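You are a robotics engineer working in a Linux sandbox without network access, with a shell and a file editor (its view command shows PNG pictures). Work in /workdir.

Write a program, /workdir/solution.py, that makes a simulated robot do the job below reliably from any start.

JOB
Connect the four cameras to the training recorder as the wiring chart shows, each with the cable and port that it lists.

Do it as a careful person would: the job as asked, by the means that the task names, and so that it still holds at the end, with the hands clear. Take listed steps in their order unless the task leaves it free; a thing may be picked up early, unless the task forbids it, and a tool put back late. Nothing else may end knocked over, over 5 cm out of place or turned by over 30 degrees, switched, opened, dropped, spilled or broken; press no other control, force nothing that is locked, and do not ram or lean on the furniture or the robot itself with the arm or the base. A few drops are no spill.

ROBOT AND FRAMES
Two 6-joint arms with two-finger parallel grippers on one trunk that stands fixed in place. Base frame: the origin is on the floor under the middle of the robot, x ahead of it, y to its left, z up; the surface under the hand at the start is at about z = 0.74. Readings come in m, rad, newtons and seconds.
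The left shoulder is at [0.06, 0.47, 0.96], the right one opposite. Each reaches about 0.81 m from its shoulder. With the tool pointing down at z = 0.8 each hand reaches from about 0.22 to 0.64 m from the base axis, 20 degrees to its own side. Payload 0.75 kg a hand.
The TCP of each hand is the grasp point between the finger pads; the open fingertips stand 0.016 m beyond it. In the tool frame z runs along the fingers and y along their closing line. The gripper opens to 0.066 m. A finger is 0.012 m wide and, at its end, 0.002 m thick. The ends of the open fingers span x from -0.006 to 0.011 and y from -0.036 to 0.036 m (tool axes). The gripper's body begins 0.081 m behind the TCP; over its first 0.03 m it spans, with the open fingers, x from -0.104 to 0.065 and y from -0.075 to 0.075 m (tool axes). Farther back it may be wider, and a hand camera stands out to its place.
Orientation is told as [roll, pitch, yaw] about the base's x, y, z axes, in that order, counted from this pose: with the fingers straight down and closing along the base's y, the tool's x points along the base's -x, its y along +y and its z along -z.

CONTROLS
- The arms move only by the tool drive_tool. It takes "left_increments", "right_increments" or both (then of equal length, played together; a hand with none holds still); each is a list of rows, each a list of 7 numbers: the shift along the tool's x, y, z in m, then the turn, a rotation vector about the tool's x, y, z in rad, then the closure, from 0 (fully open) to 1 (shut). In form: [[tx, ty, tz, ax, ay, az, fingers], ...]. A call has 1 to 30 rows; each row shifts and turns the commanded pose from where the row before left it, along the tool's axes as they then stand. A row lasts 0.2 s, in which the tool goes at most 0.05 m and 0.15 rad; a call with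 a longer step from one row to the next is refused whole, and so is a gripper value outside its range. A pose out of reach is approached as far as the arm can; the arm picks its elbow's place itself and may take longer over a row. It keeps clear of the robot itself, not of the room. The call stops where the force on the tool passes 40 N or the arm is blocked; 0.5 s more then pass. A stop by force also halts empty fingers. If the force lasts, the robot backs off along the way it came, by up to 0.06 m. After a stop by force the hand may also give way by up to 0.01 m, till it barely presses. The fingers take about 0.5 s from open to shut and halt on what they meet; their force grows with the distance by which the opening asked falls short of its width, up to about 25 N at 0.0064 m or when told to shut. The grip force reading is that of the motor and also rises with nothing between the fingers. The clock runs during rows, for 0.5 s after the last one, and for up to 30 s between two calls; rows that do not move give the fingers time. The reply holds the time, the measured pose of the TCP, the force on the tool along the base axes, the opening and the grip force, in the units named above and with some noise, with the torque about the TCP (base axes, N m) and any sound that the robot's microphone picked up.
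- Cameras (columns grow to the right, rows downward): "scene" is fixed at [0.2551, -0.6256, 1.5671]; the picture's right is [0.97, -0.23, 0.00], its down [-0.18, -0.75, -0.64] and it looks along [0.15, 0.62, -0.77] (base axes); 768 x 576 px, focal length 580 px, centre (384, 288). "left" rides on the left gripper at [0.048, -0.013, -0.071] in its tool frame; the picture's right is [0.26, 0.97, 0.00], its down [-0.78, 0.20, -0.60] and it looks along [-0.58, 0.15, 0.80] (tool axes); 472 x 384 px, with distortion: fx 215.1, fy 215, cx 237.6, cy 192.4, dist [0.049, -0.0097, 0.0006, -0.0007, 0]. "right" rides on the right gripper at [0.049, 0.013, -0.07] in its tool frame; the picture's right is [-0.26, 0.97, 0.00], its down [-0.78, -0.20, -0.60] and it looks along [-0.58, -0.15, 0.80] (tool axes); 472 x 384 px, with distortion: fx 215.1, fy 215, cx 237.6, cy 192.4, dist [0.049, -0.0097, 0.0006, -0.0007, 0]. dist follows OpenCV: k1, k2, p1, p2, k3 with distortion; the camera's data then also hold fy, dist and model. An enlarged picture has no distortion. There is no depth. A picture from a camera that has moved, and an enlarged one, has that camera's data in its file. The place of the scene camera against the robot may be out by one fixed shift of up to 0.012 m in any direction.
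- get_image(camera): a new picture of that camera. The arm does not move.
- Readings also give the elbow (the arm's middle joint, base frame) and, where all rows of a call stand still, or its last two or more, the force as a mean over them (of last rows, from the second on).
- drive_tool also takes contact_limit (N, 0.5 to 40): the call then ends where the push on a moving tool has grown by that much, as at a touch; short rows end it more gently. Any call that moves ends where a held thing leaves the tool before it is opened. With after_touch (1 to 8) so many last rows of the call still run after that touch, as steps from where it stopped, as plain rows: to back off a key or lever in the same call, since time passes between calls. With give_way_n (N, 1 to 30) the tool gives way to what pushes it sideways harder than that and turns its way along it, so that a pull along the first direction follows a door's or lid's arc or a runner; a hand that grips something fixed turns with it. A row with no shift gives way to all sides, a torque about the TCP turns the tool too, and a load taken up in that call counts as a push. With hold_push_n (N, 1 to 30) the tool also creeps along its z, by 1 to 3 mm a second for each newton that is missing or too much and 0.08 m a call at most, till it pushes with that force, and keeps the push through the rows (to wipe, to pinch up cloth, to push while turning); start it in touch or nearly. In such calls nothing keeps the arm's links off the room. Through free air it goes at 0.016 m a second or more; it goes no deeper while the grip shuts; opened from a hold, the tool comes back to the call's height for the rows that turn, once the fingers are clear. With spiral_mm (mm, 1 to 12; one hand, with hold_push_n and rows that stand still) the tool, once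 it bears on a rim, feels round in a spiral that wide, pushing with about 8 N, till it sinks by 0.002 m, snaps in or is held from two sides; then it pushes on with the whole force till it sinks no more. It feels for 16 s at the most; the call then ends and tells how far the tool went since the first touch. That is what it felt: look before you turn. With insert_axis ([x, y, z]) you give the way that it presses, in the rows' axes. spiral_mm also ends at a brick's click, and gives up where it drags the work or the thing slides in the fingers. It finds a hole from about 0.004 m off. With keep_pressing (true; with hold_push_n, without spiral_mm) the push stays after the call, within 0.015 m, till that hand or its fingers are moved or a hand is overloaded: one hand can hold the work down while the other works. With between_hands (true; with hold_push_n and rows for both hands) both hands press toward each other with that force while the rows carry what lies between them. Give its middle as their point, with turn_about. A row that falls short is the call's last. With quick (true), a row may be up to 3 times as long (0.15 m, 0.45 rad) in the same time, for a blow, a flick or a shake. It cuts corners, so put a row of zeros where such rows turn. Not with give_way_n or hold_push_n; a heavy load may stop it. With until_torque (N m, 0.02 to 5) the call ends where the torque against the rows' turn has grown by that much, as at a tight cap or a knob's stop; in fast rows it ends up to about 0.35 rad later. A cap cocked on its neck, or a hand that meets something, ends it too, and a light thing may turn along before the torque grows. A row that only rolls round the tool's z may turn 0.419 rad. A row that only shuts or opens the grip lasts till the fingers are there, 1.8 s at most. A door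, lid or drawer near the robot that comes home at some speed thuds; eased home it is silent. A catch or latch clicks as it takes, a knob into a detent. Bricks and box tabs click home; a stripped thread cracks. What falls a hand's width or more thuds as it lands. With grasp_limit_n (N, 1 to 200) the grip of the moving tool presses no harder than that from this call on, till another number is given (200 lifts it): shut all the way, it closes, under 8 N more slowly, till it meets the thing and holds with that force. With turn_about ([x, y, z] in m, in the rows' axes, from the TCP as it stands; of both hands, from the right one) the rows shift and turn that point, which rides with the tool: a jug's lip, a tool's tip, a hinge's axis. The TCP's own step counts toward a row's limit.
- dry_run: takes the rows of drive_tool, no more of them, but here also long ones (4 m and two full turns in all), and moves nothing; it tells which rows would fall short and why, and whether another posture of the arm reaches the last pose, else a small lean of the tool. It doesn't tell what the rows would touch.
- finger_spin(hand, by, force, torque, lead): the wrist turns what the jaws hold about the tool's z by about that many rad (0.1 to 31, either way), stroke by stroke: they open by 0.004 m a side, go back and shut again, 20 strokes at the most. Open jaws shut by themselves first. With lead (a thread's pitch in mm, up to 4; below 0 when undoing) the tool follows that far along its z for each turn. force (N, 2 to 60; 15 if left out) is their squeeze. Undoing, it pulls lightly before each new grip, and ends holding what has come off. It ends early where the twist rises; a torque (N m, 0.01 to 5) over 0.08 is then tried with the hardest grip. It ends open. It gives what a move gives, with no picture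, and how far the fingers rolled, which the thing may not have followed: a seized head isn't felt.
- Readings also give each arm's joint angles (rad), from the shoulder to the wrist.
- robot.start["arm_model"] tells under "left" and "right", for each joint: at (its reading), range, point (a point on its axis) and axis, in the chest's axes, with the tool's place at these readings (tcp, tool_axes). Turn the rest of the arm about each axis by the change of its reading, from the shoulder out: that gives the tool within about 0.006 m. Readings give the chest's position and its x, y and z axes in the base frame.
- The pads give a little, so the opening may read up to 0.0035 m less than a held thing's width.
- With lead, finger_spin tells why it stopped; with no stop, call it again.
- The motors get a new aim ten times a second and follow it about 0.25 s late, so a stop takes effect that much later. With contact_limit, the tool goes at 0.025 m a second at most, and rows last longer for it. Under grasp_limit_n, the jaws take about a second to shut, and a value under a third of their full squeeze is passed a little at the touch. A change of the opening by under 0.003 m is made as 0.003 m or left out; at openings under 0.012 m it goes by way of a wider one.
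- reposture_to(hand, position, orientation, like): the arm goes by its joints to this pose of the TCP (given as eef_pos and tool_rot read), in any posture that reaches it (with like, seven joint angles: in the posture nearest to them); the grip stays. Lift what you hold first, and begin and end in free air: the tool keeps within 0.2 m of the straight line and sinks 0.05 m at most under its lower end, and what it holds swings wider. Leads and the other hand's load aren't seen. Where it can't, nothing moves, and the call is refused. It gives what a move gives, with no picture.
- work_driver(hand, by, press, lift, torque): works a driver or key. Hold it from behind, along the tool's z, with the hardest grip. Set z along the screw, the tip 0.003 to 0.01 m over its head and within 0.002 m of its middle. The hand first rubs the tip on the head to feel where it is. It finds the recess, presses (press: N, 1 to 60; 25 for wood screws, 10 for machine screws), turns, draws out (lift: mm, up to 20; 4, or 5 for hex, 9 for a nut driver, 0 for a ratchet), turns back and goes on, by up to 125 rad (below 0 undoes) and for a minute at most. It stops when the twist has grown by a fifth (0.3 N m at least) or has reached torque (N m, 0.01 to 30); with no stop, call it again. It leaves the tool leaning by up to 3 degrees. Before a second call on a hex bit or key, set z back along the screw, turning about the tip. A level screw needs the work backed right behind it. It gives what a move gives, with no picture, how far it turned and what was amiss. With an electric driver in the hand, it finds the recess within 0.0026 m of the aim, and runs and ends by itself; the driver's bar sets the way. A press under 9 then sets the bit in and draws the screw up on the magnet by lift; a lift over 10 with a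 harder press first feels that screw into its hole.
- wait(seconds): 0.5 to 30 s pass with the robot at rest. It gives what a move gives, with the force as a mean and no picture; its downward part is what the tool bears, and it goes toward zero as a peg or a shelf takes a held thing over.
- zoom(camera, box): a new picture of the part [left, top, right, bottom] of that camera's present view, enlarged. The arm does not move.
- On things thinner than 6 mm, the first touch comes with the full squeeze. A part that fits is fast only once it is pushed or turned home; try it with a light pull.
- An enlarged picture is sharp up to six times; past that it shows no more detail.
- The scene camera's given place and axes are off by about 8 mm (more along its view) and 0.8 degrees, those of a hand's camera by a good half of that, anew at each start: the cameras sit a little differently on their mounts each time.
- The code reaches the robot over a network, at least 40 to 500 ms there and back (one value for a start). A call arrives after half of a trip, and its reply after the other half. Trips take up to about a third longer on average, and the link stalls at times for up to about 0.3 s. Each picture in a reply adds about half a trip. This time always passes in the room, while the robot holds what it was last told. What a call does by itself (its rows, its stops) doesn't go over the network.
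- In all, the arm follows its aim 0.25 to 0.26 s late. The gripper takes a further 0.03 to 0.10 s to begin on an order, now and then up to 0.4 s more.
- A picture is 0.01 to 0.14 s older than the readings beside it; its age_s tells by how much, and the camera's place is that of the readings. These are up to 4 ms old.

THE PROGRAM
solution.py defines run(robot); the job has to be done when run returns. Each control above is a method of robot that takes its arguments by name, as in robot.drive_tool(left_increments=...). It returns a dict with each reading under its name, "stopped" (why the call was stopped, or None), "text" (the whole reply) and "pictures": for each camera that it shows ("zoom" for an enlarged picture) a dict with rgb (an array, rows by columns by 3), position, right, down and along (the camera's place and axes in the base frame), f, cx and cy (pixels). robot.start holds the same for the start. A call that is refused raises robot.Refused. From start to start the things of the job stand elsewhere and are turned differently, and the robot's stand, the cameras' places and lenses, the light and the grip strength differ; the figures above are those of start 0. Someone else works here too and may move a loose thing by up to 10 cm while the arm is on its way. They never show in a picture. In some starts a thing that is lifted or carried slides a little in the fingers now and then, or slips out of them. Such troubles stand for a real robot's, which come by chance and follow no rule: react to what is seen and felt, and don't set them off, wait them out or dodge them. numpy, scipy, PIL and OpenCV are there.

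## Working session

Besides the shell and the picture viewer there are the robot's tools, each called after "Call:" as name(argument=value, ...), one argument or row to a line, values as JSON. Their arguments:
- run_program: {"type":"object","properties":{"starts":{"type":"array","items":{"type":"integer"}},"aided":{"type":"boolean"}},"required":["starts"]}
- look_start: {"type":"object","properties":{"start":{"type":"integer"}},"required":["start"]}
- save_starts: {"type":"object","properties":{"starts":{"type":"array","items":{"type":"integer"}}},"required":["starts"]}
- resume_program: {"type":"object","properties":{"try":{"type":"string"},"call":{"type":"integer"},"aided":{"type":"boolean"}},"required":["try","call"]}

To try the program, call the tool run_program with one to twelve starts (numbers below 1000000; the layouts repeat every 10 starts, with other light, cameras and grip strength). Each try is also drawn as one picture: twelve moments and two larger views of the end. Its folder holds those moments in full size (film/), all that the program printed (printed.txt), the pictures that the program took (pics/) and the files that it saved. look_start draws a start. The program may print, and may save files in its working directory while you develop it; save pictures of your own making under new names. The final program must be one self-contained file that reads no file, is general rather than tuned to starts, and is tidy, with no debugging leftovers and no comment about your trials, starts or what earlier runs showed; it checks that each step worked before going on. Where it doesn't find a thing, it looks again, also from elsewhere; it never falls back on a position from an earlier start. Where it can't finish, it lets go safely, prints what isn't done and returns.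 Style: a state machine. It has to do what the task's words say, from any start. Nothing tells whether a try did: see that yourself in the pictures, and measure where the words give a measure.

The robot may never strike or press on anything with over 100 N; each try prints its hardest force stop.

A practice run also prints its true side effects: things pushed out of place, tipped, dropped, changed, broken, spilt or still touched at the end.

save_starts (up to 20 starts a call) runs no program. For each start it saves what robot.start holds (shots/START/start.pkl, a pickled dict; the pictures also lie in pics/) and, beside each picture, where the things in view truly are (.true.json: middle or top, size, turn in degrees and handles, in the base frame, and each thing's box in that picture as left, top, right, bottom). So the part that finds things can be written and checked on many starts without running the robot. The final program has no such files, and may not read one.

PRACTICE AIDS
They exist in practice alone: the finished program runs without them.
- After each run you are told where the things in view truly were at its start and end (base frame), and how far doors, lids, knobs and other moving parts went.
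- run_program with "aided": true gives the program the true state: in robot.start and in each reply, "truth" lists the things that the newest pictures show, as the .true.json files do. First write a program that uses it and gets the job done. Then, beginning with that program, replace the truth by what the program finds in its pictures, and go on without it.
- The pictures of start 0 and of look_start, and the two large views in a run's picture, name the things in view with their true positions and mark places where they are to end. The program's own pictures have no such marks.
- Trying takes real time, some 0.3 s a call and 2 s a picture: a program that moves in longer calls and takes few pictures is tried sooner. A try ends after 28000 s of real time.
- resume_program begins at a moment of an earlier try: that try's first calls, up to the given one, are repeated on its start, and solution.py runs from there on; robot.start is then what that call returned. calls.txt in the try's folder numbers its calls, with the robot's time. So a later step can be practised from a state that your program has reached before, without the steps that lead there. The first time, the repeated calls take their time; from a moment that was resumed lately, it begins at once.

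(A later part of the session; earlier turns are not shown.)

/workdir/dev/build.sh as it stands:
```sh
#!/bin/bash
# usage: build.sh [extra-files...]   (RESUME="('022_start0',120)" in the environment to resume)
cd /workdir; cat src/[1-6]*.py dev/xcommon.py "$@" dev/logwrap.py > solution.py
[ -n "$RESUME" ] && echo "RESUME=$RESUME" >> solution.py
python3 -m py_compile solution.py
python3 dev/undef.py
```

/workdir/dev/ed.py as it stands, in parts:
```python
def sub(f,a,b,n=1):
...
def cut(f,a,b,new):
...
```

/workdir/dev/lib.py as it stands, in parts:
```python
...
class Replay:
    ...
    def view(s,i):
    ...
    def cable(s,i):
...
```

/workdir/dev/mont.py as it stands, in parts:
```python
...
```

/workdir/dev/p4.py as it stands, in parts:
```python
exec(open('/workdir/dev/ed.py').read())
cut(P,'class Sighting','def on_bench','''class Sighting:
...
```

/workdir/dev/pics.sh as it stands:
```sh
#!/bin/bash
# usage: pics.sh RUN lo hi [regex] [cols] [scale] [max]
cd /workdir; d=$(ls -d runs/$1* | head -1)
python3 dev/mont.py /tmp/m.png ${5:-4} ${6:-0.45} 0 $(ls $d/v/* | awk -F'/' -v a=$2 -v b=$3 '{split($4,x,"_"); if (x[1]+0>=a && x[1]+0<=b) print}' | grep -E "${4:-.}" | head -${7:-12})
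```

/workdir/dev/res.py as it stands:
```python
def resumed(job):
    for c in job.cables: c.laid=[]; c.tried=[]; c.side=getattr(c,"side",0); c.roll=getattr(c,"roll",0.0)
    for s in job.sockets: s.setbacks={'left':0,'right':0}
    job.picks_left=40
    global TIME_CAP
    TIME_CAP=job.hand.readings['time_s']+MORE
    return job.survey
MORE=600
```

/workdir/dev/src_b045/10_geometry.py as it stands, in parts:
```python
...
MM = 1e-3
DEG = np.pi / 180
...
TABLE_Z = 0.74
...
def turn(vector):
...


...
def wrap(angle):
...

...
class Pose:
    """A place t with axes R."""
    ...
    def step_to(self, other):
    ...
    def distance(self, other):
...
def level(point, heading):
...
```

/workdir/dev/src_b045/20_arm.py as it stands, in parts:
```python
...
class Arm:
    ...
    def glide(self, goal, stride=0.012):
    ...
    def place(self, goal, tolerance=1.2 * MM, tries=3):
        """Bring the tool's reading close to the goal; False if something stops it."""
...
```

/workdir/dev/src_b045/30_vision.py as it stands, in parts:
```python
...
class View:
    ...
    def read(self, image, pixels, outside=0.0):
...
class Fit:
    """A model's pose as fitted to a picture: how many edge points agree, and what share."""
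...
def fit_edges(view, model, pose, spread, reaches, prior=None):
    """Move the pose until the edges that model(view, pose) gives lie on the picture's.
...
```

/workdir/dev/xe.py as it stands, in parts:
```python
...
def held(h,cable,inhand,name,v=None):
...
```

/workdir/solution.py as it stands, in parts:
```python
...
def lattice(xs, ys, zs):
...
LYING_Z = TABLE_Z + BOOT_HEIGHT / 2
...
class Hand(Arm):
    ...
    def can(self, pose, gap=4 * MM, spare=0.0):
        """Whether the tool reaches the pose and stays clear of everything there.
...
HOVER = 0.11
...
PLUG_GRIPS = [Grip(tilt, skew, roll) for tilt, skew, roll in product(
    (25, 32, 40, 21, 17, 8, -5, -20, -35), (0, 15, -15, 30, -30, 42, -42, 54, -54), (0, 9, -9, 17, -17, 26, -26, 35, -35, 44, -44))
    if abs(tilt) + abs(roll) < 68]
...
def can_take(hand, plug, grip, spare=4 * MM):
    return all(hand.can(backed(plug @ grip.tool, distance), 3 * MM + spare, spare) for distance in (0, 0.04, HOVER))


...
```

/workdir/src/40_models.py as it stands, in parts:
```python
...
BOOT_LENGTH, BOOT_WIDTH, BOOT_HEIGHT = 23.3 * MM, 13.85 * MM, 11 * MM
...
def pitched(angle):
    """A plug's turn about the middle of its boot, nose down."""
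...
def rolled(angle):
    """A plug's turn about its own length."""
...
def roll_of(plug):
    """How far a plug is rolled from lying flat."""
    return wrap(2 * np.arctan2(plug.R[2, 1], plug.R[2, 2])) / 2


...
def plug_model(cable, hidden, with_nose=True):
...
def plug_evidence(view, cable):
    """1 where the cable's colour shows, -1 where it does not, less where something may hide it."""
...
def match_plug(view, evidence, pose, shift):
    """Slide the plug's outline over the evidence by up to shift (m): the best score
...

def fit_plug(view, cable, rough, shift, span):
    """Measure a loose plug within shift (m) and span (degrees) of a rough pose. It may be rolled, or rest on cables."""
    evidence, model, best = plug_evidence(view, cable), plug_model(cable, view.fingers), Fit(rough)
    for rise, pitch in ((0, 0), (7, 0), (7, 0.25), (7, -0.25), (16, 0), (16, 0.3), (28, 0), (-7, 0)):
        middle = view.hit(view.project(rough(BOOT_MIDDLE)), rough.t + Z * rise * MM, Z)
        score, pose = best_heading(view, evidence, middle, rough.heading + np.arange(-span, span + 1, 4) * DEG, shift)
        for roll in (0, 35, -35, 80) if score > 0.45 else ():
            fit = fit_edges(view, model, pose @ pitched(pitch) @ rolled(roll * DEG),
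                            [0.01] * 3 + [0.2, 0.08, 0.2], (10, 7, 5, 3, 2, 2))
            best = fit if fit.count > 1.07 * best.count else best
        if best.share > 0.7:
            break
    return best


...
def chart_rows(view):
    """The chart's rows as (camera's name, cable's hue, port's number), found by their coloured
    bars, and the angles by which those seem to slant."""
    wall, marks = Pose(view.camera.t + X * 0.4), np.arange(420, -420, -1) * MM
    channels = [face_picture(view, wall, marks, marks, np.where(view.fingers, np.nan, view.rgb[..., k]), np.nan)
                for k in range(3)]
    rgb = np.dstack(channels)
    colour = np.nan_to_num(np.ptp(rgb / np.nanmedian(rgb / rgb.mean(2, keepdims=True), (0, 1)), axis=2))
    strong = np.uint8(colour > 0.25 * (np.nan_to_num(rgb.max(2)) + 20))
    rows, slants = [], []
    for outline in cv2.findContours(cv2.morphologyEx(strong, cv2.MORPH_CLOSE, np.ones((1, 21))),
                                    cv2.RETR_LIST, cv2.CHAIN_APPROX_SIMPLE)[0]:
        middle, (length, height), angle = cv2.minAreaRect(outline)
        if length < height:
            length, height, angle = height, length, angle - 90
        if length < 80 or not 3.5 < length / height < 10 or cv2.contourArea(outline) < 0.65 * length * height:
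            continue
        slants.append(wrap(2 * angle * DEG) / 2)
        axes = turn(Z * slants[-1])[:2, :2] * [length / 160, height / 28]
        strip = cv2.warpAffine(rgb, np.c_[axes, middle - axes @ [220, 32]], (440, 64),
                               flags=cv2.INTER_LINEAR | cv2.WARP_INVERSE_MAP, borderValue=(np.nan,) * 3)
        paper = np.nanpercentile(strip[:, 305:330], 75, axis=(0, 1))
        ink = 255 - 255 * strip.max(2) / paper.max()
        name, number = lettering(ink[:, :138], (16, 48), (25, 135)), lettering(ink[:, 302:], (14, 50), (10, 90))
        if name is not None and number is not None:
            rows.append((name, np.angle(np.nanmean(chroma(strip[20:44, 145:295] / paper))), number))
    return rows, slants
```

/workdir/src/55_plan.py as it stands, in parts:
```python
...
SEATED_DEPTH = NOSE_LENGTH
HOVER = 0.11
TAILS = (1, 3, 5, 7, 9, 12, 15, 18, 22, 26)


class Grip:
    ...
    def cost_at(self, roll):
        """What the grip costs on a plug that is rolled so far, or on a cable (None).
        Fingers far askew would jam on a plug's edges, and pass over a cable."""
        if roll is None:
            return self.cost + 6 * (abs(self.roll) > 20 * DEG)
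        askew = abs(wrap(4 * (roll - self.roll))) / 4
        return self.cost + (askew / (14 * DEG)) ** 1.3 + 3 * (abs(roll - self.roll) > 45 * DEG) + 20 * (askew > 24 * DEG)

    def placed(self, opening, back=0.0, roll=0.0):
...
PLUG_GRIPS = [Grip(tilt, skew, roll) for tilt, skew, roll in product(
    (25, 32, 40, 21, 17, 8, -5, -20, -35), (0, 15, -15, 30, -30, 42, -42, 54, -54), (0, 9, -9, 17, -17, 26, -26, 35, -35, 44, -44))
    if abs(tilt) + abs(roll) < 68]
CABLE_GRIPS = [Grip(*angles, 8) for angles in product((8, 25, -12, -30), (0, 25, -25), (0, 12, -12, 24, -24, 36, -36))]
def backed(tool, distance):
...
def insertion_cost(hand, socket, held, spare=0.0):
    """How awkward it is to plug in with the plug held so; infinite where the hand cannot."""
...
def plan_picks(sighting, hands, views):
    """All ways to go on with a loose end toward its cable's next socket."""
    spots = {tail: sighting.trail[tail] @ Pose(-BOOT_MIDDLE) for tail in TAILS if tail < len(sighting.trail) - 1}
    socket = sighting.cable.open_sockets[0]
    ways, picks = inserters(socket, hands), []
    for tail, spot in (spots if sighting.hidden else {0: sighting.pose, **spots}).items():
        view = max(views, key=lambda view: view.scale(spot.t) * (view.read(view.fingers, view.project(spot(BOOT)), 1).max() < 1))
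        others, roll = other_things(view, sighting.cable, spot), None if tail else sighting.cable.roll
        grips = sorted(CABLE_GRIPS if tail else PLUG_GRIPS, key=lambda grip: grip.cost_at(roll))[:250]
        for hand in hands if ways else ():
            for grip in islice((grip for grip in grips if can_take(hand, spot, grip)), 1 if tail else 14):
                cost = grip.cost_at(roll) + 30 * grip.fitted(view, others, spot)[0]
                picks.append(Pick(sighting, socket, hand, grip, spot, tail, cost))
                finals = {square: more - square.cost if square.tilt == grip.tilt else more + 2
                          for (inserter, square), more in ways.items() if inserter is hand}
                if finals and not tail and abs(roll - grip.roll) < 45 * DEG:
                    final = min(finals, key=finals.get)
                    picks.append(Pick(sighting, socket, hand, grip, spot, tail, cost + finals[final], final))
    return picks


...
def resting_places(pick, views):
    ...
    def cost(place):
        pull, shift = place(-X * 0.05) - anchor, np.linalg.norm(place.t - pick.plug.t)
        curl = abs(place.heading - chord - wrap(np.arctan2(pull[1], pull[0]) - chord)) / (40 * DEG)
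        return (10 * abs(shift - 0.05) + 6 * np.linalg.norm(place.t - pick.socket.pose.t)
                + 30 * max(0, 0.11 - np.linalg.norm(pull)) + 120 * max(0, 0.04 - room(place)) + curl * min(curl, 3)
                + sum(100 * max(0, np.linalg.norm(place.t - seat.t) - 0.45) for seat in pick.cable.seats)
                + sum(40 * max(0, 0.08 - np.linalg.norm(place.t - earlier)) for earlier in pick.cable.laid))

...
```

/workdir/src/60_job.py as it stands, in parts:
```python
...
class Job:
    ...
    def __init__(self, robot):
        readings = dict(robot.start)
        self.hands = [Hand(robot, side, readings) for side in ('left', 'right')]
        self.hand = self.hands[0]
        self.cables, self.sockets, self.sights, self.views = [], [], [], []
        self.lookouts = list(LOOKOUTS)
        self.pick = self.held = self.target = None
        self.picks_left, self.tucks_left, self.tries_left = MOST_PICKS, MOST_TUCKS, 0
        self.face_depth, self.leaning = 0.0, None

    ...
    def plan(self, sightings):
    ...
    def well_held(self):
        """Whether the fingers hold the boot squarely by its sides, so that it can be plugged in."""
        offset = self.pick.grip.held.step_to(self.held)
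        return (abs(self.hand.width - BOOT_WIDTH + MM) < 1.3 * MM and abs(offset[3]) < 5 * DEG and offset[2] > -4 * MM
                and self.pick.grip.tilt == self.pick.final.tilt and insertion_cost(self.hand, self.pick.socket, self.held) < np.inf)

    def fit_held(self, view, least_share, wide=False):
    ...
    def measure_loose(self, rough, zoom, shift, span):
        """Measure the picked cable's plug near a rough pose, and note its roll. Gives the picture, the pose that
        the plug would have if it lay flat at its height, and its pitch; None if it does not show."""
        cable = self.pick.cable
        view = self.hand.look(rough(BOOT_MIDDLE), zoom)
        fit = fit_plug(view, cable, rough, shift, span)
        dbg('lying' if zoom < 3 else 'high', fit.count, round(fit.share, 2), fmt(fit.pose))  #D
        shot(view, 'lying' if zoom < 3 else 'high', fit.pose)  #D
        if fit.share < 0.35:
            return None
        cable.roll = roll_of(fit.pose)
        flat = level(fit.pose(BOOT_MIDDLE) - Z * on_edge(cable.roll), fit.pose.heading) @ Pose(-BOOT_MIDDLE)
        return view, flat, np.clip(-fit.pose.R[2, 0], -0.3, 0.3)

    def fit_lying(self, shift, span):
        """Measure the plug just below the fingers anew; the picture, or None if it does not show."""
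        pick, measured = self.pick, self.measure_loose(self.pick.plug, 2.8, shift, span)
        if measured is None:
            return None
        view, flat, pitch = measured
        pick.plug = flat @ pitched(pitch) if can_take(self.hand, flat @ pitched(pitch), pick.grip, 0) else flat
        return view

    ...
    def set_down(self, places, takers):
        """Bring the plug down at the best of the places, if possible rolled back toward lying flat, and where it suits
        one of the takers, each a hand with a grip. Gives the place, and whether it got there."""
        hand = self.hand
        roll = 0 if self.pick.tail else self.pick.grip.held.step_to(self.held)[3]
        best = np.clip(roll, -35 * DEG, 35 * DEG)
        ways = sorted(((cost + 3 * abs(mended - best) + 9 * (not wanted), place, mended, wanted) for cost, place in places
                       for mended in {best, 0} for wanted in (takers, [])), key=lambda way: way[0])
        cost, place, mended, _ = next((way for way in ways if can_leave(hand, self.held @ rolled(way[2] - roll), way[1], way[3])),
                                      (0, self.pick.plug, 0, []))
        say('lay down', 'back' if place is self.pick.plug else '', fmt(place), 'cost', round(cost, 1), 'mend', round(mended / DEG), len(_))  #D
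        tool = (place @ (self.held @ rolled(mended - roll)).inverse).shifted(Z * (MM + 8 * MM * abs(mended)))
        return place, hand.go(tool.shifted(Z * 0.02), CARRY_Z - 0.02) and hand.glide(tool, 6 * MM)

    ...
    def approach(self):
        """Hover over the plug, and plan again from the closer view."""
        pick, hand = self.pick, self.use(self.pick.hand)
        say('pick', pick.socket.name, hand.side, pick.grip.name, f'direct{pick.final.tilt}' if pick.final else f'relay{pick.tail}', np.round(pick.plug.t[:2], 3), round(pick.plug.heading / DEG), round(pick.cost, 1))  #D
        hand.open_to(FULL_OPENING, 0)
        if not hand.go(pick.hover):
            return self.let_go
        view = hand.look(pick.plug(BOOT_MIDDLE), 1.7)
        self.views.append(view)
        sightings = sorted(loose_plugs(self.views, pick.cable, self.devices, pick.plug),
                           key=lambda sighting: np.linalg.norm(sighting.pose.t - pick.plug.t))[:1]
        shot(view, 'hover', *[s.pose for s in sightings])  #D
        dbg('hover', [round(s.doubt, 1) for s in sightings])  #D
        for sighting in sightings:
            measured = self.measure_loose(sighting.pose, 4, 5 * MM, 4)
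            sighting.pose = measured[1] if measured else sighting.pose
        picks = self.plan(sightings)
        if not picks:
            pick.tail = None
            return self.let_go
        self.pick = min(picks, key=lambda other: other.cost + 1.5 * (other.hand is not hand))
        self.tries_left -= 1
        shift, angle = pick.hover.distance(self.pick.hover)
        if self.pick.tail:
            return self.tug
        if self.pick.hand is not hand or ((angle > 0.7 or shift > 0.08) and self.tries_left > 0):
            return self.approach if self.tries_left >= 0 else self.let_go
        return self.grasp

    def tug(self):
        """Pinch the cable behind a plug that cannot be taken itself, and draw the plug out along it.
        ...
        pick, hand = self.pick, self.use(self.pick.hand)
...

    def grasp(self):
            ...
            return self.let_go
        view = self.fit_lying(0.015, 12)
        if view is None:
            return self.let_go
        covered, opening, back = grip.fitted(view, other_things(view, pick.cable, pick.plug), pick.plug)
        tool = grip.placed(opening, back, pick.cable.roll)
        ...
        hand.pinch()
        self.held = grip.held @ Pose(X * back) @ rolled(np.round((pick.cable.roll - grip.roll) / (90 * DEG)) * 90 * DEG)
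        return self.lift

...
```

```bash
cd /workdir; cat src/50_hand.py; sed -n 1,91p src/10_geometry.py
```

```text
# ---------------------------------------------------------------- hands and what they see

def zoom_box(picture, local, factor):
    """The box that enlarges a camera's view around a point given in its own axes."""
    size = np.array(picture['rgb'].shape[1::-1])
    middle = local[:2] / max(local[2], 0.01) * picture['f'] + [picture['cx'], picture['cy']]
    corner = np.clip(middle - size / factor / 2, 0, size - size / factor)
    return [float(value) for value in (*corner, *(corner + size / factor))]


class Hand(Arm):
    """An arm with the camera that rides on its gripper."""

    def __init__(self, robot, side, readings):
        super().__init__(robot, side, readings)
        self.lens = robot.start['pictures'][side]
        self.mount = self.pose.inverse @ View(self.lens).camera
        self.offset, self.finger_share, self.tilt, self.white = Pose(), 0.6, np.zeros(3), np.ones(3)
        self.obstacles = [STAND]

    @property
    def eye(self):
        """Where the camera really is on the tool."""
        return Pose(R=turn(self.tilt)) @ self.mount @ self.offset

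    def can(self, pose, gap=4 * MM, spare=0.0):
        """Whether the tool reaches the pose and stays clear of everything there.
        The robot itself keeps it off the stand, going by the readings."""
        q = self.posture(pose, spare)
        return (q is not None and clearance(self.obstacles, pose(GRIPPER)) > gap
                and clearance([STAND], self.chain.forward(q - self.bias)[0](GRIPPER)) > gap + 4 * MM)

    def route(self, q, goal, height):
        """Poses that rise to that height or more, swing over and come down on the goal; None if there are none."""
        start = self.chain.forward(q)[0]
        lowest = max(height, min(start.t[2], goal.t[2]))
        floor = min(lowest, max(height, TABLE_Z + 0.1)) - 0.012
        for z in lowest + np.arange(0, 0.3, 0.025):
            up, over = (pose.shifted(Z * max(0, z - pose.t[2])) for pose in (start, goal))
            rise = start.line_to(up, 0.02, 0.1) if up.t[2] > start.t[2] else []
            fall = over.line_to(goal, 0.02, 0.1) if over.t[2] > goal.t[2] else []
            first, last = self.chain.track(q, rise), self.posture(over, -5 * MM)
            if first is None or last is None or rise and not self.can(up, -1, -5 * MM):
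                continue
            way = self.chain.swing(first[-1], last)
            gap = min(0.02, *(clearance(self.obstacles, pose(LADEN_GRIPPER)) - 2 * MM for pose in (up, over)))
            if all(pose.t[2] > floor and clearance(self.obstacles, pose(LADEN_GRIPPER)) > gap for pose in way):
                return rise + way + fall
        return None

    def go(self, goal, height=0.0):
        """Travel to the goal, by way of an easy pose if need be; True if the tool got there."""
        if not self.can(goal, 0, -5 * MM):
            dbg('no route: bad goal', fmt(goal))  #D
            return False
        way = self.route(self.joints, goal, height)
        for y, z in ((0.2, 0.86), (0.3, 0.92), (0.15, 1.0)):
            if way is None:
                via = tool_pose([0.35, y * self.sign, z])
                legs = self.route(self.joints, via, height), self.route(self.posture(via), goal, height)
                way = legs[0] + legs[1] if all(legs) else None
        if way is None: dbg('no route', fmt(self.pose), fmt(goal))  #D
        return way is not None and self.move(way) and self.pose.distance(goal)[0] < 0.02

    def look(self, point, factor):
        """An enlarged picture around a point, with the fingers marked in it."""
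        box = zoom_box(self.lens, (self.pose @ self.eye).inverse(point), factor)
        view = View(self.robot.zoom(camera=self.side, box=box)['pictures']['zoom'], self.white)
        view.angles = self.angles_for(view.camera @ self.mount.inverse)
        view.tool = self.chain.forward(view.angles + self.bias)[0]
        view.camera = view.tool @ self.eye
        near, far = (view.mask(view.tool(finger_corners(side, self.width - 0.8 * MM, 55 * MM)))
                     for side in (-self.sign, self.sign))
        view.near_finger, view.fingers = grow(near, 2), grow(near | far, 2)
        return view

    def vantage(self, point, distance, slope, heading=0.0, lean=0.0):
        """The tool's pose from which the camera sees a point just clear of the fingertips, along
        a line that rises by slope from straight down and leans toward the arm's own side."""
        tool = tool_pose(np.zeros(3), heading, slope - 13 * DEG)
        tool = tool.shifted(-tool_pose(point, heading, slope).R[:, 2] * distance - tool(self.mount.t))
        return Pose(point, turn(-X * self.sign * lean)) @ tool

    def close_vantages(self, point, wish=0):
        """Poses from which to look closely at a socket there, first those that face the wished way (degrees)."""
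        ways = lattice([0.15, 0.18, 0.21], [48, 40, 32, 56], [0, 15, -15, 30, -30])
        for distance, slope, heading in sorted(ways, key=lambda way: np.abs(way - [0.15, 48, wish]) @ [30, 0.08, 0.08]):
            pose = self.vantage(point, distance, slope * DEG, heading * DEG)
            if self.can(pose, 0.012) and self.posture(pose)[4] > 0.25:
                yield pose

    def calibrate(self):
        """Over the bare bench: find where the camera sits against the fingertips, and its tint.
        True if the fingers' outline fits well."""
        view = self.look(self.pose(Z * TIP_Z), 1.6)
        guesses = lattice([-7, 0, 7], [-7, 0, 7], [-14, -7, 0, 7, 14]) * MM @ view.camera.R.T
        best = max((fit_edges(view, finger_model(self.width), view.tool.shifted(guess), [8 * MM] * 3 + [0.4 * DEG] * 3,
                              (20, 14, 9, 5, 3, 2), view.tool) for guess in guesses), key=lambda fit: fit.share)
        dbg('fingers', best.count, round(best.share, 2))  #D
        if best.share > self.finger_share:
            self.offset, self.finger_share = self.mount.inverse @ best.pose.inverse @ view.camera, best.share
        bench = view.rgb[~view.fingers & (view.grey > 80) & (view.rgb.max(2) < 245) & (view.saturation < 0.3)]
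        if len(bench) > 1000:
            self.white = self.white * np.median(bench / bench.mean(1, keepdims=True), 0)
        return best.share > 0.93


# ---------------------------------------------------------------- the things of the job

COLOUR_NAMES = {'red': 0, 'orange': 25, 'yellow': 55, 'green': 135, 'blue': 215, 'purple': 265, 'pink': 320}


class Socket:
    """A socket that the chart names."""

    def __init__(self, name, mark, framed, cable):
        self.name, self.mark, self.framed, self.cable = name, mark, framed, cable
        self.pose, self.measured = None, False
        self.begun, self.filled, self.setbacks = False, False, {'left': 0, 'right': 0}

    @property
    def boxes(self):
        """The device around the socket, and the plug in it."""
        pose = level(np.r_[self.pose.t[:2], SOCKET_Z], self.pose.heading)
        plug = [(pose, [-0.045, -0.007, -0.007], [0, 0.007, 0.006])] * self.filled
        if self.framed:
            return plug + [(pose, [0, -0.076, -1], [0.2, 0.076, 0.025])]
        return plug + [(pose, [0, -0.049, -1], [0.12, 0.049, 0.039]), (pose, [0.002, -0.04, 0], [0.12, 0.04, 0.09]),
                       (pose, [-0.008, -0.036, 0.06], [0.14, 0.036, 0.118])]


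class Cable:
    """A row of the chart: a cable, known by its hue, and its two sockets."""

    def __init__(self, row, hues):
        camera, self.hue, port = row
        gaps = wrap(np.array(hues) - self.hue) / 2
        self.hues = (gaps[gaps < -1e-6].max(initial=-35 * DEG), gaps[gaps > 1e-6].min(initial=35 * DEG))
        self.name = min(COLOUR_NAMES, key=lambda name: abs(wrap(COLOUR_NAMES[name] * DEG - self.hue)))
        self.sockets = [Socket(f"the {self.name} cable's camera", camera, False, self),
                        Socket(f"the {self.name} cable's recorder port", port, True, self)]
        self.roll, self.tried, self.laid = 0.0, [], []

    @property
    def open_sockets(self):
        return [socket for socket in self.sockets if socket.measured and not socket.filled]

    @property
    def seats(self):
        return [socket.pose for socket in self.sockets if socket.filled]

    def pixels(self, view):
        offset = np.angle(view.chroma * np.exp(-1j * self.hue))
        return view.coloured & (offset > self.hues[0]) & (offset < self.hues[1])


def identify_sockets(view, sockets, faces, reach):
    """Those of the sockets that show near the given faces, each known by its mark: {socket: pose}."""
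    found = {}
    for framed in {socket.framed for socket in sockets}:
        places = [place for face in faces for place in match_sockets(view, face, framed, view.fingers, reach, 0.6 * MM)]
        tried = []
        for score, pose in sorted(places, key=lambda place: -place[0]):
            pixel, scale = view.project(pose.t), view.scale(pose.t)
            if any(np.linalg.norm(pixel - other) < 8 * MM * scale for other in tried):
                continue
            tried.append(pixel)
            fit = fit_edges(view, socket_model(framed, view.fingers), pose, [0.04] * 3 + [0.06] * 3, (5, 4, 3, 3, 2, 2))
            if fit.share < 0.6:
                continue
            kin = [socket for socket in sockets if socket.framed == framed]
            mark = socket_mark(view, fit.pose, framed)
            if mark is not None:
                kin.sort(key=lambda socket: -(socket.mark @ mark))
                if kin[0].mark @ mark > max(0.6, kin[1].mark @ mark + 0.15):
                    found.setdefault(kin[0], fit.pose)
            elif score > 0.85 and not framed:
                for socket in kin:
                    if socket.pose and np.linalg.norm(socket.pose.t - fit.pose.t) < 0.045:
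                        found.setdefault(socket, fit.pose)
    return found


class Sight:
    """A socket's pose as a hand's camera saw it, and how far off (m, rad) that is likely to be."""

    def __init__(self, hand, view, socket, pose, shift, angle):
        self.hand, self.angles, self.socket, self.seen = hand, view.angles, socket, view.camera.inverse @ pose
        self.doubt = np.repeat([shift, angle], 3)

    @property
    def pose(self):
        return self.hand.chain.forward(self.angles + self.hand.bias)[0] @ self.hand.eye @ self.seen


def reconcile(hands, sights):
    """Find the joints' bias, the cameras' tilt and the sockets' poses that explain the sights best,
    given that all sockets are level, at one height, and face much the same way."""
    sockets = list(dict.fromkeys(sight.socket for sight in sights))
    count, first = len(sockets), 9 * len(hands)
    values = np.concatenate([np.r_[hand.bias, hand.tilt] for hand in hands]
                            + [np.r_[socket.pose.t[:2], socket.pose.heading] for socket in sockets])
    prior = block_diag(np.diag(np.tile([1 / 2.5] * 6 + [1 / 0.5] * 3, len(hands))),
                       np.kron(np.eye(count) - 1 / count, [0, 0, 1 / 0.7])) / DEG
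    for tolerance in (1000, 20, 6, 3, 2, 2):
        slopes, misses = [prior], [prior @ values]
        for sight in sights:
            h, s = 9 * hands.index(sight.hand), first + 3 * sockets.index(sight.socket)
            tool, J = sight.hand.chain.forward(sight.angles + sight.hand.bias)
            seen, slope = tool @ sight.hand.eye @ sight.seen, np.zeros((6, len(values)))
            slope[:, h:h + 6], slope[3:, h + 6:h + 9], slope[[0, 1, 5], [s, s + 1, s + 2]] = J, tool.R, -1
            slope[:3, h:h + 9] += np.cross(slope[3:, h:h + 9].T, seen.t - tool.t).T
            miss = np.r_[seen.t - [*values[s:s + 2], SOCKET_Z], turn_vector(seen.R @ turn(-Z * values[s + 2]))]
            weight = 1 / np.hypot(sight.doubt, miss / tolerance)
            slopes.append(slope * weight[:, None])
            misses.append(miss * weight)
        values = values - np.linalg.lstsq(np.vstack(slopes), np.concatenate(misses), rcond=None)[0]
        for hand, errors in zip(hands, values[:first].reshape(-1, 9)):
            hand.bias, hand.tilt = errors[:6], errors[6:]
    for socket, (x, y, heading) in zip(sockets, values[first:].reshape(-1, 3)):
        socket.pose = level([x, y, SOCKET_Z], heading)
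    dbg('reconciled', len(sights), 'rms', round(float(np.sqrt(np.mean(np.square(misses[1:])))), 2), 'last', np.round(miss / np.repeat([MM, DEG], 3), 1), np.round(np.r_[sight.hand.bias, sight.hand.tilt] / DEG, 1))  #D


"""Wire the cameras to the recorder as the wall chart shows."""
from itertools import islice, product, takewhile

import cv2
import numpy as np
from scipy.linalg import block_diag
from scipy.ndimage import gaussian_filter1d, map_coordinates
from scipy.spatial import cKDTree
from scipy.spatial.transform import Rotation

MM = 1e-3
DEG = np.pi / 180
X, Y, Z = np.eye(3)
TABLE_Z = 0.74
FINGERS_DOWN = np.diag([-1.0, 1.0, -1.0])


# ---------------------------------------------------------------- geometry

def turn(vector):
    return cv2.Rodrigues(np.asarray(vector, float))[0]


def turn_vector(matrix):
    return Rotation.from_matrix(matrix).as_rotvec()


def unit(vectors):
    return vectors / (np.linalg.norm(vectors, axis=-1, keepdims=True) + 1e-12)


def wrap(angle):
    return (angle + np.pi) % (2 * np.pi) - np.pi


def orthonormal(matrix):
    u, _, vt = np.linalg.svd(matrix)
    return u @ vt


class Pose:
    """A place t with axes R."""

    def __init__(self, t=(0, 0, 0), R=np.eye(3)):
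        self.t, self.R = np.array(t, float), np.array(R, float)

    def __matmul__(self, other):
        return Pose(self.R @ other.t + self.t, self.R @ other.R)

    def __call__(self, points):
        return np.asarray(points) @ self.R.T + self.t

    @property
    def inverse(self):
        return Pose(-self.R.T @ self.t, self.R.T)

    @property
    def heading(self):
        return np.arctan2(self.R[1, 0], self.R[0, 0])

    def shifted(self, offset):
        return Pose(self.t + offset, self.R)

    def nudged(self, step):
        """Shift by step[:3] and turn by step[3:], both in the pose's own axes."""
        return self @ Pose(step[:3], turn(step[3:]))

    def step_to(self, other):
        return np.r_[self.R.T @ (other.t - self.t), turn_vector(self.R.T @ other.R)]

    def distance(self, other):
        step = self.step_to(other)
        return np.linalg.norm(step[:3]), np.linalg.norm(step[3:])

    def line_to(self, other, stride, swing):
        """Poses along the straight way to other, which is the last of them."""
        length, angle = self.distance(other)
        count = max(1, int(np.ceil(max(length / stride, angle / swing))))
        step = self.step_to(other)
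        return [self.nudged(step * (i + 1) / count) for i in range(count)]


def level(point, heading):
    return Pose(point, turn(Z * heading))


def tool_pose(point, heading=0.0, tilt=0.0):
    """The tool facing along heading, its fingers tilted forward from straight down."""
    return Pose(point, turn(Z * heading) @ turn(-Y * tilt) @ FINGERS_DOWN)
```

```bash
cd /workdir; cat dev/rolls.py; python3 dev/rolls.py 045 | cut -c1-260; python3 dev/rolls.py 039 | cut -c1-260; grep -n "GRIPPER" -A6 src/20_arm.py | head -50
```

```text
import re,glob,sys,numpy as np
for d in sorted(sum((glob.glob(f'runs/{r}_*') for r in sys.argv[1:]),[])):
    L=[l.strip() for l in open(d+'/dbg.txt')]; out=[]
    for i,l in enumerate(L):
        m=re.match(r"\[(\d+)\] grasp the (\w+) cable's (\w)\w+.* \((.*?)\) ",l)
        if not m: continue
        seg=[]
        for k in L[i+1:i+60]:
            if re.search(r'\] grasp |-- survey',k): break
            seg.append(k)
        ly=[s for s in seg if '] lying' in s]
        if not ly: continue
        a,b=[np.array(x.split(),float) for x in re.findall(r'\[([^\]]*)\]',ly[-1])[-2:]]
        r=(b[2]+90)%180-90
        w=[s.split()[-1] for s in seg if '] width' in s]
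        res='HOME' if any('## home' in s for s in seg) else 'RG' if any('regrip' in s for s in seg) else 'lay' if any('lay down' in s for s in seg) else 'x'
        if abs(r)>40 or a[2]>754: out.append(f"   {m[1]} {m[2]}{m[3]} grip({m[4]}) z{a[2]-745.5:.0f} pitch{b[1]:.0f} roll{r:.0f} w{w} {res}")
    if out: print(d); print('\n'.join(out))
runs/045_start131
   517 greenr grip(25, 0, 0) z7 pitch-19 roll-61 w['0.0099'] RG
runs/045_start133
   404 oranger grip(40, 0, 0) z5 pitch6 roll83 w['0.0131'] RG
   508 redr grip(25, 0, -9) z1 pitch4 roll-90 w['0.01'] lay
   533 redr grip(21, 0, -26) z8 pitch-11 roll-57 w['0.0164', '0.0164', '0.0164'] RG
   600 redr grip(25, 0, 9) z14 pitch-13 roll-83 w['0.01'] lay
   622 redr grip(32, 0, 17) z15 pitch-20 roll-52 w['0.0101'] RG
   679 redr grip(25, 0, -9) z16 pitch-10 roll82 w['0.0101'] lay
   792 redr grip(25, 0, -9) z19 pitch-7 roll74 w['0.0101'] lay
   849 redr grip(25, 0, -9) z28 pitch13 roll76 w['0.01'] lay
   964 redr grip(25, 15, -35) z18 pitch-2 roll40 w[] x
   1141 redr grip(17, 15, 44) z10 pitch0 roll0 w[] x
runs/045_start134
   204 orangec grip(25, 0, -26) z4 pitch-1 roll-48 w['0.013'] HOME
   327 oranger grip(32, 0, 0) z3 pitch-0 roll-62 w['0.0098'] RG
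   416 oranger grip(25, -15, 0) z3 pitch0 roll-57 w['0.0098'] RG
   439 oranger grip(32, 30, -35) z4 pitch-3 roll-54 w['0.0128', '0.0128'] HOME
runs/045_start136
   486 oranger grip(25, 30, 17) z11 pitch20 roll3 w['0.0129'] RG
runs/045_start139
   389 purpler grip(21, 0, -9) z16 pitch-10 roll-13 w['0.0129'] HOME
runs/039_start124
   201 orangec grip(25, 0, -26) z5 pitch-2 roll-46 w['0.0131'] HOME
   340 oranger grip(32, -15, 0) z3 pitch-1 roll-62 w['0.0099'] RG
   409 oranger grip(25, 0, -9) z4 pitch-2 roll-51 w['0.0163', '0.0163', '0.0163'] RG
   450 oranger grip(32, 30, -35) z3 pitch-0 roll-60 w['0.0129', '0.0129'] HOME
runs/039_start129
   488 oranger grip(21, 0, 35) z2 pitch12 roll42 w['0.0128'] HOME
   611 redr grip(32, 15, 0) z15 pitch-2 roll13 w[] x
   639 redr grip(25, 0, 0) z10 pitch-2 roll16 w[] x
221:GRIPPER = np.vstack([
222-    lattice([-30, 30], np.linspace(-75, 75, 7), [-75, -110]),
223-    lattice([-95], [-28, 0, 28], [-105]), lattice([-105], [-28, 0, 28], [-130]), lattice([-62], [-20, 20], [-90]),
224-    lattice([65], [-25, 0, 25], [-68, -92]), lattice([-42, 42], [-42, 0, 42], [-150, -200, -240]),
225-    *(lattice([-2 - 0.331 * up, 8 + 0.209 * up], [-14 - 0.43 * up, 14 + 0.43 * up], [16 - up]) for up in range(0, 57, 7))]) * MM
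226:LADEN_GRIPPER = np.vstack([GRIPPER, [-0.02, 0, 0.024]])
227-STAND_X = 0.168
228-STAND_FOOT = np.array([0.165, 0, 0.76])
229-STAND = (Pose(), [-1, -1, 0], [STAND_X, 1, 0.89])
230-
231-
232-def clearance(boxes, points):
```

```bash
cd /workdir; cp -r src dev/src_ctx11a; cat dev/ed.py; cat > /tmp/e6.py <<'EOF'
exec(open('/workdir/dev/ed.py').read())
# fits: the pose seen last is one of the guesses
sub(M,'''def fit_plug(view, cable, rough, shift, span):
    """Measure a loose plug within shift (m) and span (degrees) of a rough pose. It may be rolled, or rest on cables."""
    evidence, model, best = plug_evidence(view, cable), plug_model(cable, view.fingers), Fit(rough)
''','''def fit_plug(view, cable, rough, shift, span, earlier=None):
    """Measure a loose plug within shift (m) and span (degrees) of a rough pose. It may be rolled, or rest on cables;
    an earlier measurement of it is one more guess."""
    def fitted(pose):
        return fit_edges(view, model, pose, [0.01] * 3 + [0.2, 0.08, 0.2], (10, 7, 5, 3, 2, 2))

    evidence, model, best = plug_evidence(view, cable), plug_model(cable, view.fingers), Fit(rough)
''')
sub(M,'''            fit = fit_edges(view, model, pose @ pitched(pitch) @ rolled(roll * DEG),
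                            [0.01] * 3 + [0.2, 0.08, 0.2], (10, 7, 5, 3, 2, 2))
            best = fit if fit.count > 1.07 * best.count else best
        if best.share > 0.7:
            break
    return best
''','''            fit = fitted(pose @ pitched(pitch) @ rolled(roll * DEG))
            best = fit if fit.count > 1.07 * best.count else best
        if best.share > 0.7:
            break
    if earlier and np.linalg.norm(earlier.t - rough.t) < 0.06:
        score, pose = match_plug(view, evidence, earlier, max(shift, 0.01))
        best = max([best] + [fitted(pose)] * (score > 0.45), key=lambda fit: fit.count)
    return best
''')
sub(M,'''    return wrap(2 * np.arctan2(plug.R[2, 1], plug.R[2, 2])) / 2
''','''    return half_wrap(np.arctan2(plug.R[2, 1], plug.R[2, 2]))
''')
sub(M,"slants.append(wrap(2 * angle * DEG) / 2)","slants.append(half_wrap(angle * DEG))")
sub('/workdir/src/10_geometry.py','''def orthonormal(matrix):''','''def half_wrap(angle):
    """The same for things that look alike after half a turn."""
    return wrap(2 * angle) / 2


def orthonormal(matrix):''')
# grips
sub(P,'''        """What the grip costs on a plug that is rolled so far, or on a cable (None).
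        Fingers far askew would jam on a plug's edges, and pass over a cable."""
        if roll is None:
            return self.cost + 6 * (abs(self.roll) > 20 * DEG)
        askew = abs(wrap(4 * (roll - self.roll))) / 4
        return self.cost + (askew / (14 * DEG)) ** 1.3 + 3 * (abs(roll - self.roll) > 45 * DEG) + 20 * (askew > 24 * DEG)
''','''        """What the grip costs on a plug that is rolled so far, or on a cable (None). Fingers that are far askew
        catch a plug across its edges or, farther still, by its flat faces, and they pass over a cable."""
        if roll is None:
            return self.cost + 6 * (abs(self.roll) > 20 * DEG)
        askew = abs(half_wrap(roll - self.roll)) / DEG
        return self.cost + np.interp(askew, (0, 7, 14, 23, 27, 40, 47, 52, 66, 90), (0, 0.4, 1, 1.9, 5, 5.5, 7, 20, 13, 10))

    def holding(self, roll, width):
        """How a plug that was rolled so far sits in the fingers once they have shut to that width."""
        edges = np.sign(half_wrap(roll - self.roll)) * 35 * DEG
        return self.held @ rolled(90 * DEG if width < BOOT_HEIGHT else edges * (width > EDGES_WIDTH))
''')
sub(P,"HOVER = 0.11\n","HOVER = 0.11\nEDGES_WIDTH = 15 * MM\n")
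sub(P,'''(0, 9, -9, 17, -17, 26, -26, 35, -35, 44, -44))
''','''(0, 9, -9, 17, -17, 26, -26, 35, -35, 44, -44, 53, -53, 62, -62))
''')
sub(P,'''                if finals and not tail and abs(roll - grip.roll) < 45 * DEG:
                    final = min(finals, key=finals.get)
''','''                if finals and not tail and abs(half_wrap(roll - grip.roll)) < 50 * DEG:
                    if abs(half_wrap(roll - grip.roll)) > 25 * DEG:
                        cost += 4 * np.isinf(insertion_cost(hand, socket, grip.holding(roll, 0.016)))
                    final = min(finals, key=finals.get)
''')
sub(P,'''                + 30 * max(0, 0.11 - np.linalg.norm(pull)) + 120''','''                + (30 + 60 * abs(pick.cable.roll)) * max(0, 0.12 - np.linalg.norm(pull)) + 120''')
sub(P,'''                + sum(100 * max(0, np.linalg.norm(place.t - seat.t) - 0.45) for seat in pick.cable.seats)
''','''                + sum(100 * max(0, np.linalg.norm(place.t - seat.t) - max(0.45, np.linalg.norm(pick.origin - seat.t)))
                      for seat in pick.cable.seats)
''')
# job
sub(J,'''        """Whether the fingers hold the boot squarely by its sides, so that it can be plugged in."""
        offset = self.pick.grip.held.step_to(self.held)
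        return (abs(self.hand.width - BOOT_WIDTH + MM) < 1.3 * MM and abs(offset[3]) < 5 * DEG and offset[2] > -4 * MM
                and self.pick.grip.tilt == self.pick.final.tilt and insertion_cost(self.hand, self.pick.socket, self.held) < np.inf)
''','''        """Whether the fingers hold the boot so that it can be plugged in: squarely by its sides or, where
        a twisted cable allows no better, across its edges."""
        pick, width, offset = self.pick, self.hand.width, self.pick.grip.held.step_to(self.held)
        square = (abs(width - BOOT_WIDTH + MM) < 1.3 * MM and abs(offset[3]) < 5 * DEG and offset[2] > -4 * MM
                  and pick.grip.tilt == pick.final.tilt)
        across = width > EDGES_WIDTH and 20 * DEG < abs(offset[3]) < 55 * DEG < abs(pick.cable.roll) + 15 * DEG
        return (square or across) and insertion_cost(self.hand, pick.socket, self.held) < np.inf
''')
sub(J,"fit = fit_plug(view, cable, rough, shift, span)\n","fit = fit_plug(view, cable, rough, shift, span, self.seen)\n")
sub(J,"        cable.roll = roll_of(fit.pose)\n","        self.seen, cable.roll = fit.pose, roll_of(fit.pose)\n")
sub(J,"self.pick = self.held = self.target = None","self.pick = self.sighting = self.seen = self.held = self.target = None")
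sub(J,'''        view, flat, pitch = measured
''','''        view, flat, pitch = measured
        self.sighting.pose = flat
''')
sub(J,"        best = np.clip(roll, -35 * DEG, 35 * DEG)\n","        best = np.clip(roll, -35 * DEG, 35 * DEG) * (abs(roll) < 60 * DEG)\n")
cut(J,'''        for sighting in sightings:
            measured = self.measure_loose''','''    def tug(self):''','''        if not sightings:
            pick.tail = None
            return self.let_go
        self.sighting, measured = sightings[0], self.measure_loose(sightings[0].pose, 4, 5 * MM, 4)
        if measured:
            self.sighting.pose = measured[1]
        return self.choose

    def choose(self):
        """Choose the hand and the grip by what has just been seen of the plug."""
        pick, hand, picks = self.pick, self.hand, self.plan([self.sighting])
        if not picks:
            pick.tail = None
            return self.let_go
        self.pick = min(picks, key=lambda other: other.cost + (7.5 - 2 * self.tries_left) * (other.hand is not hand))
        self.tries_left -= 1
        shift, angle = pick.hover.distance(self.pick.hover)
        if self.pick.tail:
            return self.tug
        if self.pick.hand is not hand or ((angle > 0.7 or shift > 0.08) and self.tries_left > 0):
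            return self.approach if self.tries_left >= 0 else self.let_go
        return self.grasp

''')
sub(J,'''        """Hover over the plug, and plan again from the closer view."""''','''        """Hover over the plug, and find it in the closer view."""''')
sub(J,'''        view = self.fit_lying(0.015, 12)
        if view is None:
            return self.let_go
''','''        planned, view = grip.cost_at(pick.cable.roll), self.fit_lying(0.015, 12)
        if view is None:
            return self.let_go
        if grip.cost_at(pick.cable.roll) > planned + 3 and self.tries_left >= 0:
            hand.glide(backed(hand.pose, 0.04))
            return self.choose
''')
sub(J,'''        self.held = grip.held @ Pose(X * back) @ rolled(np.round((pick.cable.roll - grip.roll) / (90 * DEG)) * 90 * DEG)
''','''        self.held = grip.holding(pick.cable.roll, hand.width) @ Pose(X * back)
''')
EOF
python3 /tmp/e6.py; sed -i 's/    job.picks_left=40/    job.picks_left=40; job.seen=job.sighting=None/' dev/res.py; sed -i 's/MORE=600/MORE=150/' dev/res.py; grep -n "def choose" -B22 -A22 src/60_job.py | head -70; sed -n 228,240p src/20_arm.py
```

```text
def sub(f,a,b,n=1):
    f='/workdir/src/'+f
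    s=open(f).read(); assert s.count(a)>=1,(f,a)
    if n==1: assert s.count(a)==1,(f,a,s.count(a))
    open(f,'w').write(s.replace(a,b))
def cut(f,a,b,new):
    f='/workdir/src/'+f
    s=open(f).read(); assert s.count(a)==1,(f,a,s.count(a)); i=s.index(a); j=s.index(b,i+1) if b else len(s)
    open(f,'w').write(s[:i]+new+s[j:])
A,V,M,H,P,J='20_arm.py','30_vision.py','40_models.py','50_hand.py','55_plan.py','60_job.py'
STAND_FOOT = np.array([0.165, 0, 0.76])
STAND = (Pose(), [-1, -1, 0], [STAND_X, 1, 0.89])


def clearance(boxes, points):
    """How far the points stay out of the boxes, each given by a pose and two corners."""
    gaps = []
    for pose, low, high in boxes:
        local = (points - pose.t) @ pose.R
        gaps.append(np.maximum(low - local, local - high).max(1).min())
    return min(gaps)Traceback (most recent call last):
  File "/tmp/e6.py", line 33, in <module>
    sub('/workdir/src/10_geometry.py','''def orthonormal(matrix):''','''def half_wrap(angle):
    ~~~^^^^^^^^^^^^^^^^^^^^^^^^^^^^^^^^^^^^^^^^^^^^^^^^^^^^^^^^^^^^^^^^^^^^^^^^^^^^^^^^^^^^^^
        """The same for things that look alike after half a turn."""
        ^^^^^^^^^^^^^^^^^^^^^^^^^^^^^^^^^^^^^^^^^^^^^^^^^^^^^^^^^^^^
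    ...<2 lines>...
    
    
    def orthonormal(matrix):''')
    ^^^^^^^^^^^^^^^^^^^^^^^^^^^^
  File "<string>", line 3, in sub
FileNotFoundError: [Errno 2] No such file or directory: '/workdir/src//workdir/src/10_geometry.py'
```

```bash
cd /workdir; cp dev/src_ctx11a/*.py src/; sed -i "s#'/workdir/src/10_geometry.py'#'10_geometry.py'#" /tmp/e6.py; python3 /tmp/e6.py; cat > /tmp/e7.py <<'EOF'
exec(open('/workdir/dev/ed.py').read())
cut(A,"GRIPPER = np.vstack([\n","LADEN_GRIPPER",'''GRIPPER_BODY = np.vstack([
    lattice([-30, 30], np.linspace(-75, 75, 7), [-75, -110]),
    lattice([-95], [-28, 0, 28], [-105]), lattice([-105], [-28, 0, 28], [-130]), lattice([-62], [-20, 20], [-90]),
    lattice([65], [-25, 0, 25], [-68, -92]), lattice([-42, 42], [-42, 0, 42], [-150, -200, -240])]) * MM
GRIPPER = np.vstack([GRIPPER_BODY] + [
    lattice([-2 - 0.331 * up, 8 + 0.209 * up], [-14 - 0.43 * up, 14 + 0.43 * up], [16 - up]) * MM for up in range(0, 57, 7)])
''')
sub(P,'''    return all(hand.can(backed(plug @ grip.tool, distance), 3 * MM + spare, spare) for distance in (0, 0.04, HOVER))
''','''    return ((plug @ grip.tool)(GRIPPER_BODY)[:, 2].min() > TABLE_Z + 8 * MM
            and all(hand.can(backed(plug @ grip.tool, distance), 3 * MM + spare, spare) for distance in (0, 0.04, HOVER)))
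''')
EOF
python3 /tmp/e7.py; RESUME="[('045_start133',502)]" dev/build.sh dev/res.py; python3 - <<'EOF'
import sys; sys.path.insert(0,'/workdir')
from solution import *
for g in PLUG_GRIPS:
    if g.name[1]==0 and g.name[2]>=35: print(g.name, round(((level([0,0,LYING_Z],0)@g.tool)(GRIPPER_BODY)[:,2].min()-TABLE_Z)*1e3,1), round(g.cost,1), [round(g.cost_at(r*DEG),1) for r in (45,60,75,90)])
for r in (45,60,75,90): print(r,[(g.name,round(g.cost_at(r*DEG),1)) for g in sorted(PLUG_GRIPS,key=lambda g:g.cost_at(r*DEG))[:6]])
EOF
```

```text
(25, 0, 35) 26.0 2.1 [2.7, 5.5, 7.6, 20.6]
(32, 0, 35) 19.7 2.7 [3.3, 6.1, 8.2, 21.2]
(21, 0, 35) 29.2 2.4 [3.1, 5.9, 7.9, 20.9]
(21, 0, 44) 14.1 3.1 [3.2, 4.3, 8.3, 9.9]
(17, 0, 35) 32.1 2.7 [3.4, 6.2, 8.2, 21.2]
(17, 0, 44) 16.6 3.5 [3.5, 4.7, 8.6, 10.2]
(8, 0, 35) 37.4 3.5 [4.1, 6.9, 9.0, 22.0]
(8, 0, 44) 21.3 4.2 [4.3, 5.4, 9.4, 11.0]
(8, 0, 53) 4.7 5.0 [5.5, 5.4, 6.8, 10.4]
(-5, 0, 35) 38.3 4.6 [5.2, 8.0, 10.1, 23.1]
(-5, 0, 44) 22.1 5.3 [5.3, 6.5, 10.4, 12.1]
(-5, 0, 53) 5.4 6.0 [6.5, 6.4, 7.8, 11.4]
(-5, 0, 62) -11.5 6.9 [8.2, 7.0, 7.8, 11.9]
(-20, 0, 35) 28.3 5.8 [6.5, 9.3, 11.3, 24.3]
(-20, 0, 44) 13.3 6.5 [6.6, 7.7, 11.7, 13.3]
45 [((25, 0, 35), 2.7), ((25, 0, 26), 2.9), ((21, 0, 35), 3.1), ((21, 0, 44), 3.2), ((21, 0, 26), 3.2), ((32, 0, 35), 3.3)]
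60 [((21, 0, 44), 4.3), ((17, 0, 44), 4.7), ((21, 15, 44), 5.1), ((21, -15, 44), 5.1), ((8, 0, 53), 5.4), ((8, 0, 44), 5.4)]
75 [((8, 0, 53), 6.8), ((8, 15, 53), 7.6), ((8, -15, 53), 7.6), ((25, 0, 35), 7.6), ((-5, 0, 62), 7.8), ((-5, 0, 53), 7.8)]
90 [((21, 0, 44), 9.9), ((21, 0, -44), 9.9), ((25, 0, 0), 10.0), ((17, 0, 44), 10.2), ((17, 0, -44), 10.2), ((21, 0, 0), 10.3)]
```

```bash
cd /workdir; python3 - <<'EOF'
exec(open('/workdir/dev/ed.py').read())
sub(J,'''        self.tries_left -= 1
        shift, angle = pick.hover''','''        self.pick.regrips_left, self.tries_left = pick.regrips_left, self.tries_left - 1
        shift, angle = pick.hover''')
EOF
RESUME="[('045_start133',502)]" dev/build.sh dev/res.py
```

```text
(no output)
```

Call:
resume_program(
  try="runs/045_start133",
  call=502,
)

```text
start 133: the program ran to its end; ended at 1072 s after 110 calls; force stops 0; side effects: none; picture: runs/047_start133/film.png
truly, at the start (base frame, m): red network cable middle [0.259, 0.229, 0.744]; red plug middle [0.221, 0.047, 0.745], turned 176.0 degrees; red plug middle [0.269, 0.046, 0.745], turned 177.0 degrees; green network cable middle [0.324, -0.207, 0.744]; green plug middle [0.359, -0.03, 0.745], turned -15.0 degrees; green plug middle [0.395, -0.035, 0.745], turned -19.0 degrees; orange network cable middle [0.335, 0.279, 0.744]; orange plug middle [0.394, 0.105, 0.745], turned -156.0 degrees; orange plug middle [0.437, 0.125, 0.745], turned -153.0 degrees; purple network cable middle [0.236, -0.256, 0.744]; purple plug middle [0.196, -0.071, 0.745], turned 8.0 degrees; purple plug middle [0.241, -0.078, 0.745], turned 7.0 degrees
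truly, at the end (base frame, m): red network cable middle [0.38, 0.154, 0.77]; red plug middle [0.303, -0.029, 0.75], turned 6.0 degrees; red plug middle [0.456, 0.379, 0.772], turned -88.0 degrees; green network cable middle [0.399, 0.079, 0.777]; green plug middle [0.456, 0.244, 0.772], turned -88.0 degrees; green plug middle [0.457, 0.064, 0.772], turned -92.0 degrees; orange network cable middle [0.387, -0.041, 0.768]; orange plug middle [0.457, -0.225, 0.772], turned -91.0 degrees; orange plug middle [0.457, -0.044, 0.772], turned -90.0 degrees; purple network cable middle [0.245, -0.262, 0.747]; purple plug middle [0.321, -0.047, 0.745], turned -33.0 degrees; purple plug middle [0.457, -0.36, 0.772], turned -91.0 degrees
Not done: the purple cable's recorder port is not connected.
Not done: the red cable's recorder port is not connected.
```

```bash
cd /workdir; grep -v -E "survey (left|right)|^\[[0-9]+\] -- " runs/047_start133/dbg.txt | cut -c1-200 | head -90; dev/pics.sh 047_start133 502 640 'hover|lying|held|align' 5 0.45 20
```

```text
[506] ## pick the red cable's recorder port right (25, 0, 0) direct25 [ 0.333 -0.138] -108 132.9
[508] hover [0.0]
[509] high 100 0.72 [ 337.5 -132.6  752.5] ypr [-109.3    5.9   86.6]
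[509] ## tug the red cable's recorder port right 1 (8, 0, 0) [ 0.338 -0.133] [ 343.9 -109.6  745.5] ypr [-108.    0.    0.] 139.0
[516] tug width 0.0036 23.1 [-0.7  2.9 -0.8  1.5  4.1 10.7]
[519] ## lay down  [ 330.  -120.   745.5] ypr [-90.   0.   0.] cost 1.9 mend 0 5
[521] ## let go
[530] ## tug the red cable's recorder port left 7 (8, 0, 0) [ 0.328 -0.116] [348.2 -27.  745.5] ypr [-100.    0.    0.] 14.7
[538] tug width 0.0043 23.2 [ 3.6  1.   1.   6.8  5.7 -6.3]
[541] ## lay down  [270.  -20.  745.5] ypr [-105.    0.    0.] cost 1.8 mend 0 5
[543] ## let go
[551] ## tug the red cable's recorder port left 1 (8, 0, 0) [ 0.245 -0.022] [266.2   1.1 745.5] ypr [-128.    0.    0.] 14.0
[560] tug width 0.0029 22.8 [ 1.  -2.1 -0.1  7.7  2.3  1.9]
[563] ## lay down  [270.   60.  745.5] ypr [-120.    0.    0.] cost 2.2 mend 0 5
[565] ## let go
[573] ## tug the red cable's recorder port left 1 (8, 0, 0) [ 0.308 -0.054] [311.1 -22.1 745.5] ypr [-88.   0.   0.] 15.3
[580] tug width 0.0043 22.9 [ 0.7  1.  -0.2  0.4  7.2  2. ]
[583] ## lay down  [390.  -40.  745.5] ypr [-75.   0.   0.] cost 2.8 mend 0 5
[585] ## let go
[593] ## tug the red cable's recorder port left 5 (8, 0, 0) [ 0.347 -0.074] [341.3  -3.3 745.5] ypr [-108.    0.    0.] 18.3
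[601] tug width 0.0026 23.1 [ 4.5 -0.3  2.7  0.8 10.3 -2.2]
[604] ## lay down  [270.  -40.  745.5] ypr [-120.    0.    0.] cost 3.9 mend 0 5
[606] ## let go
```

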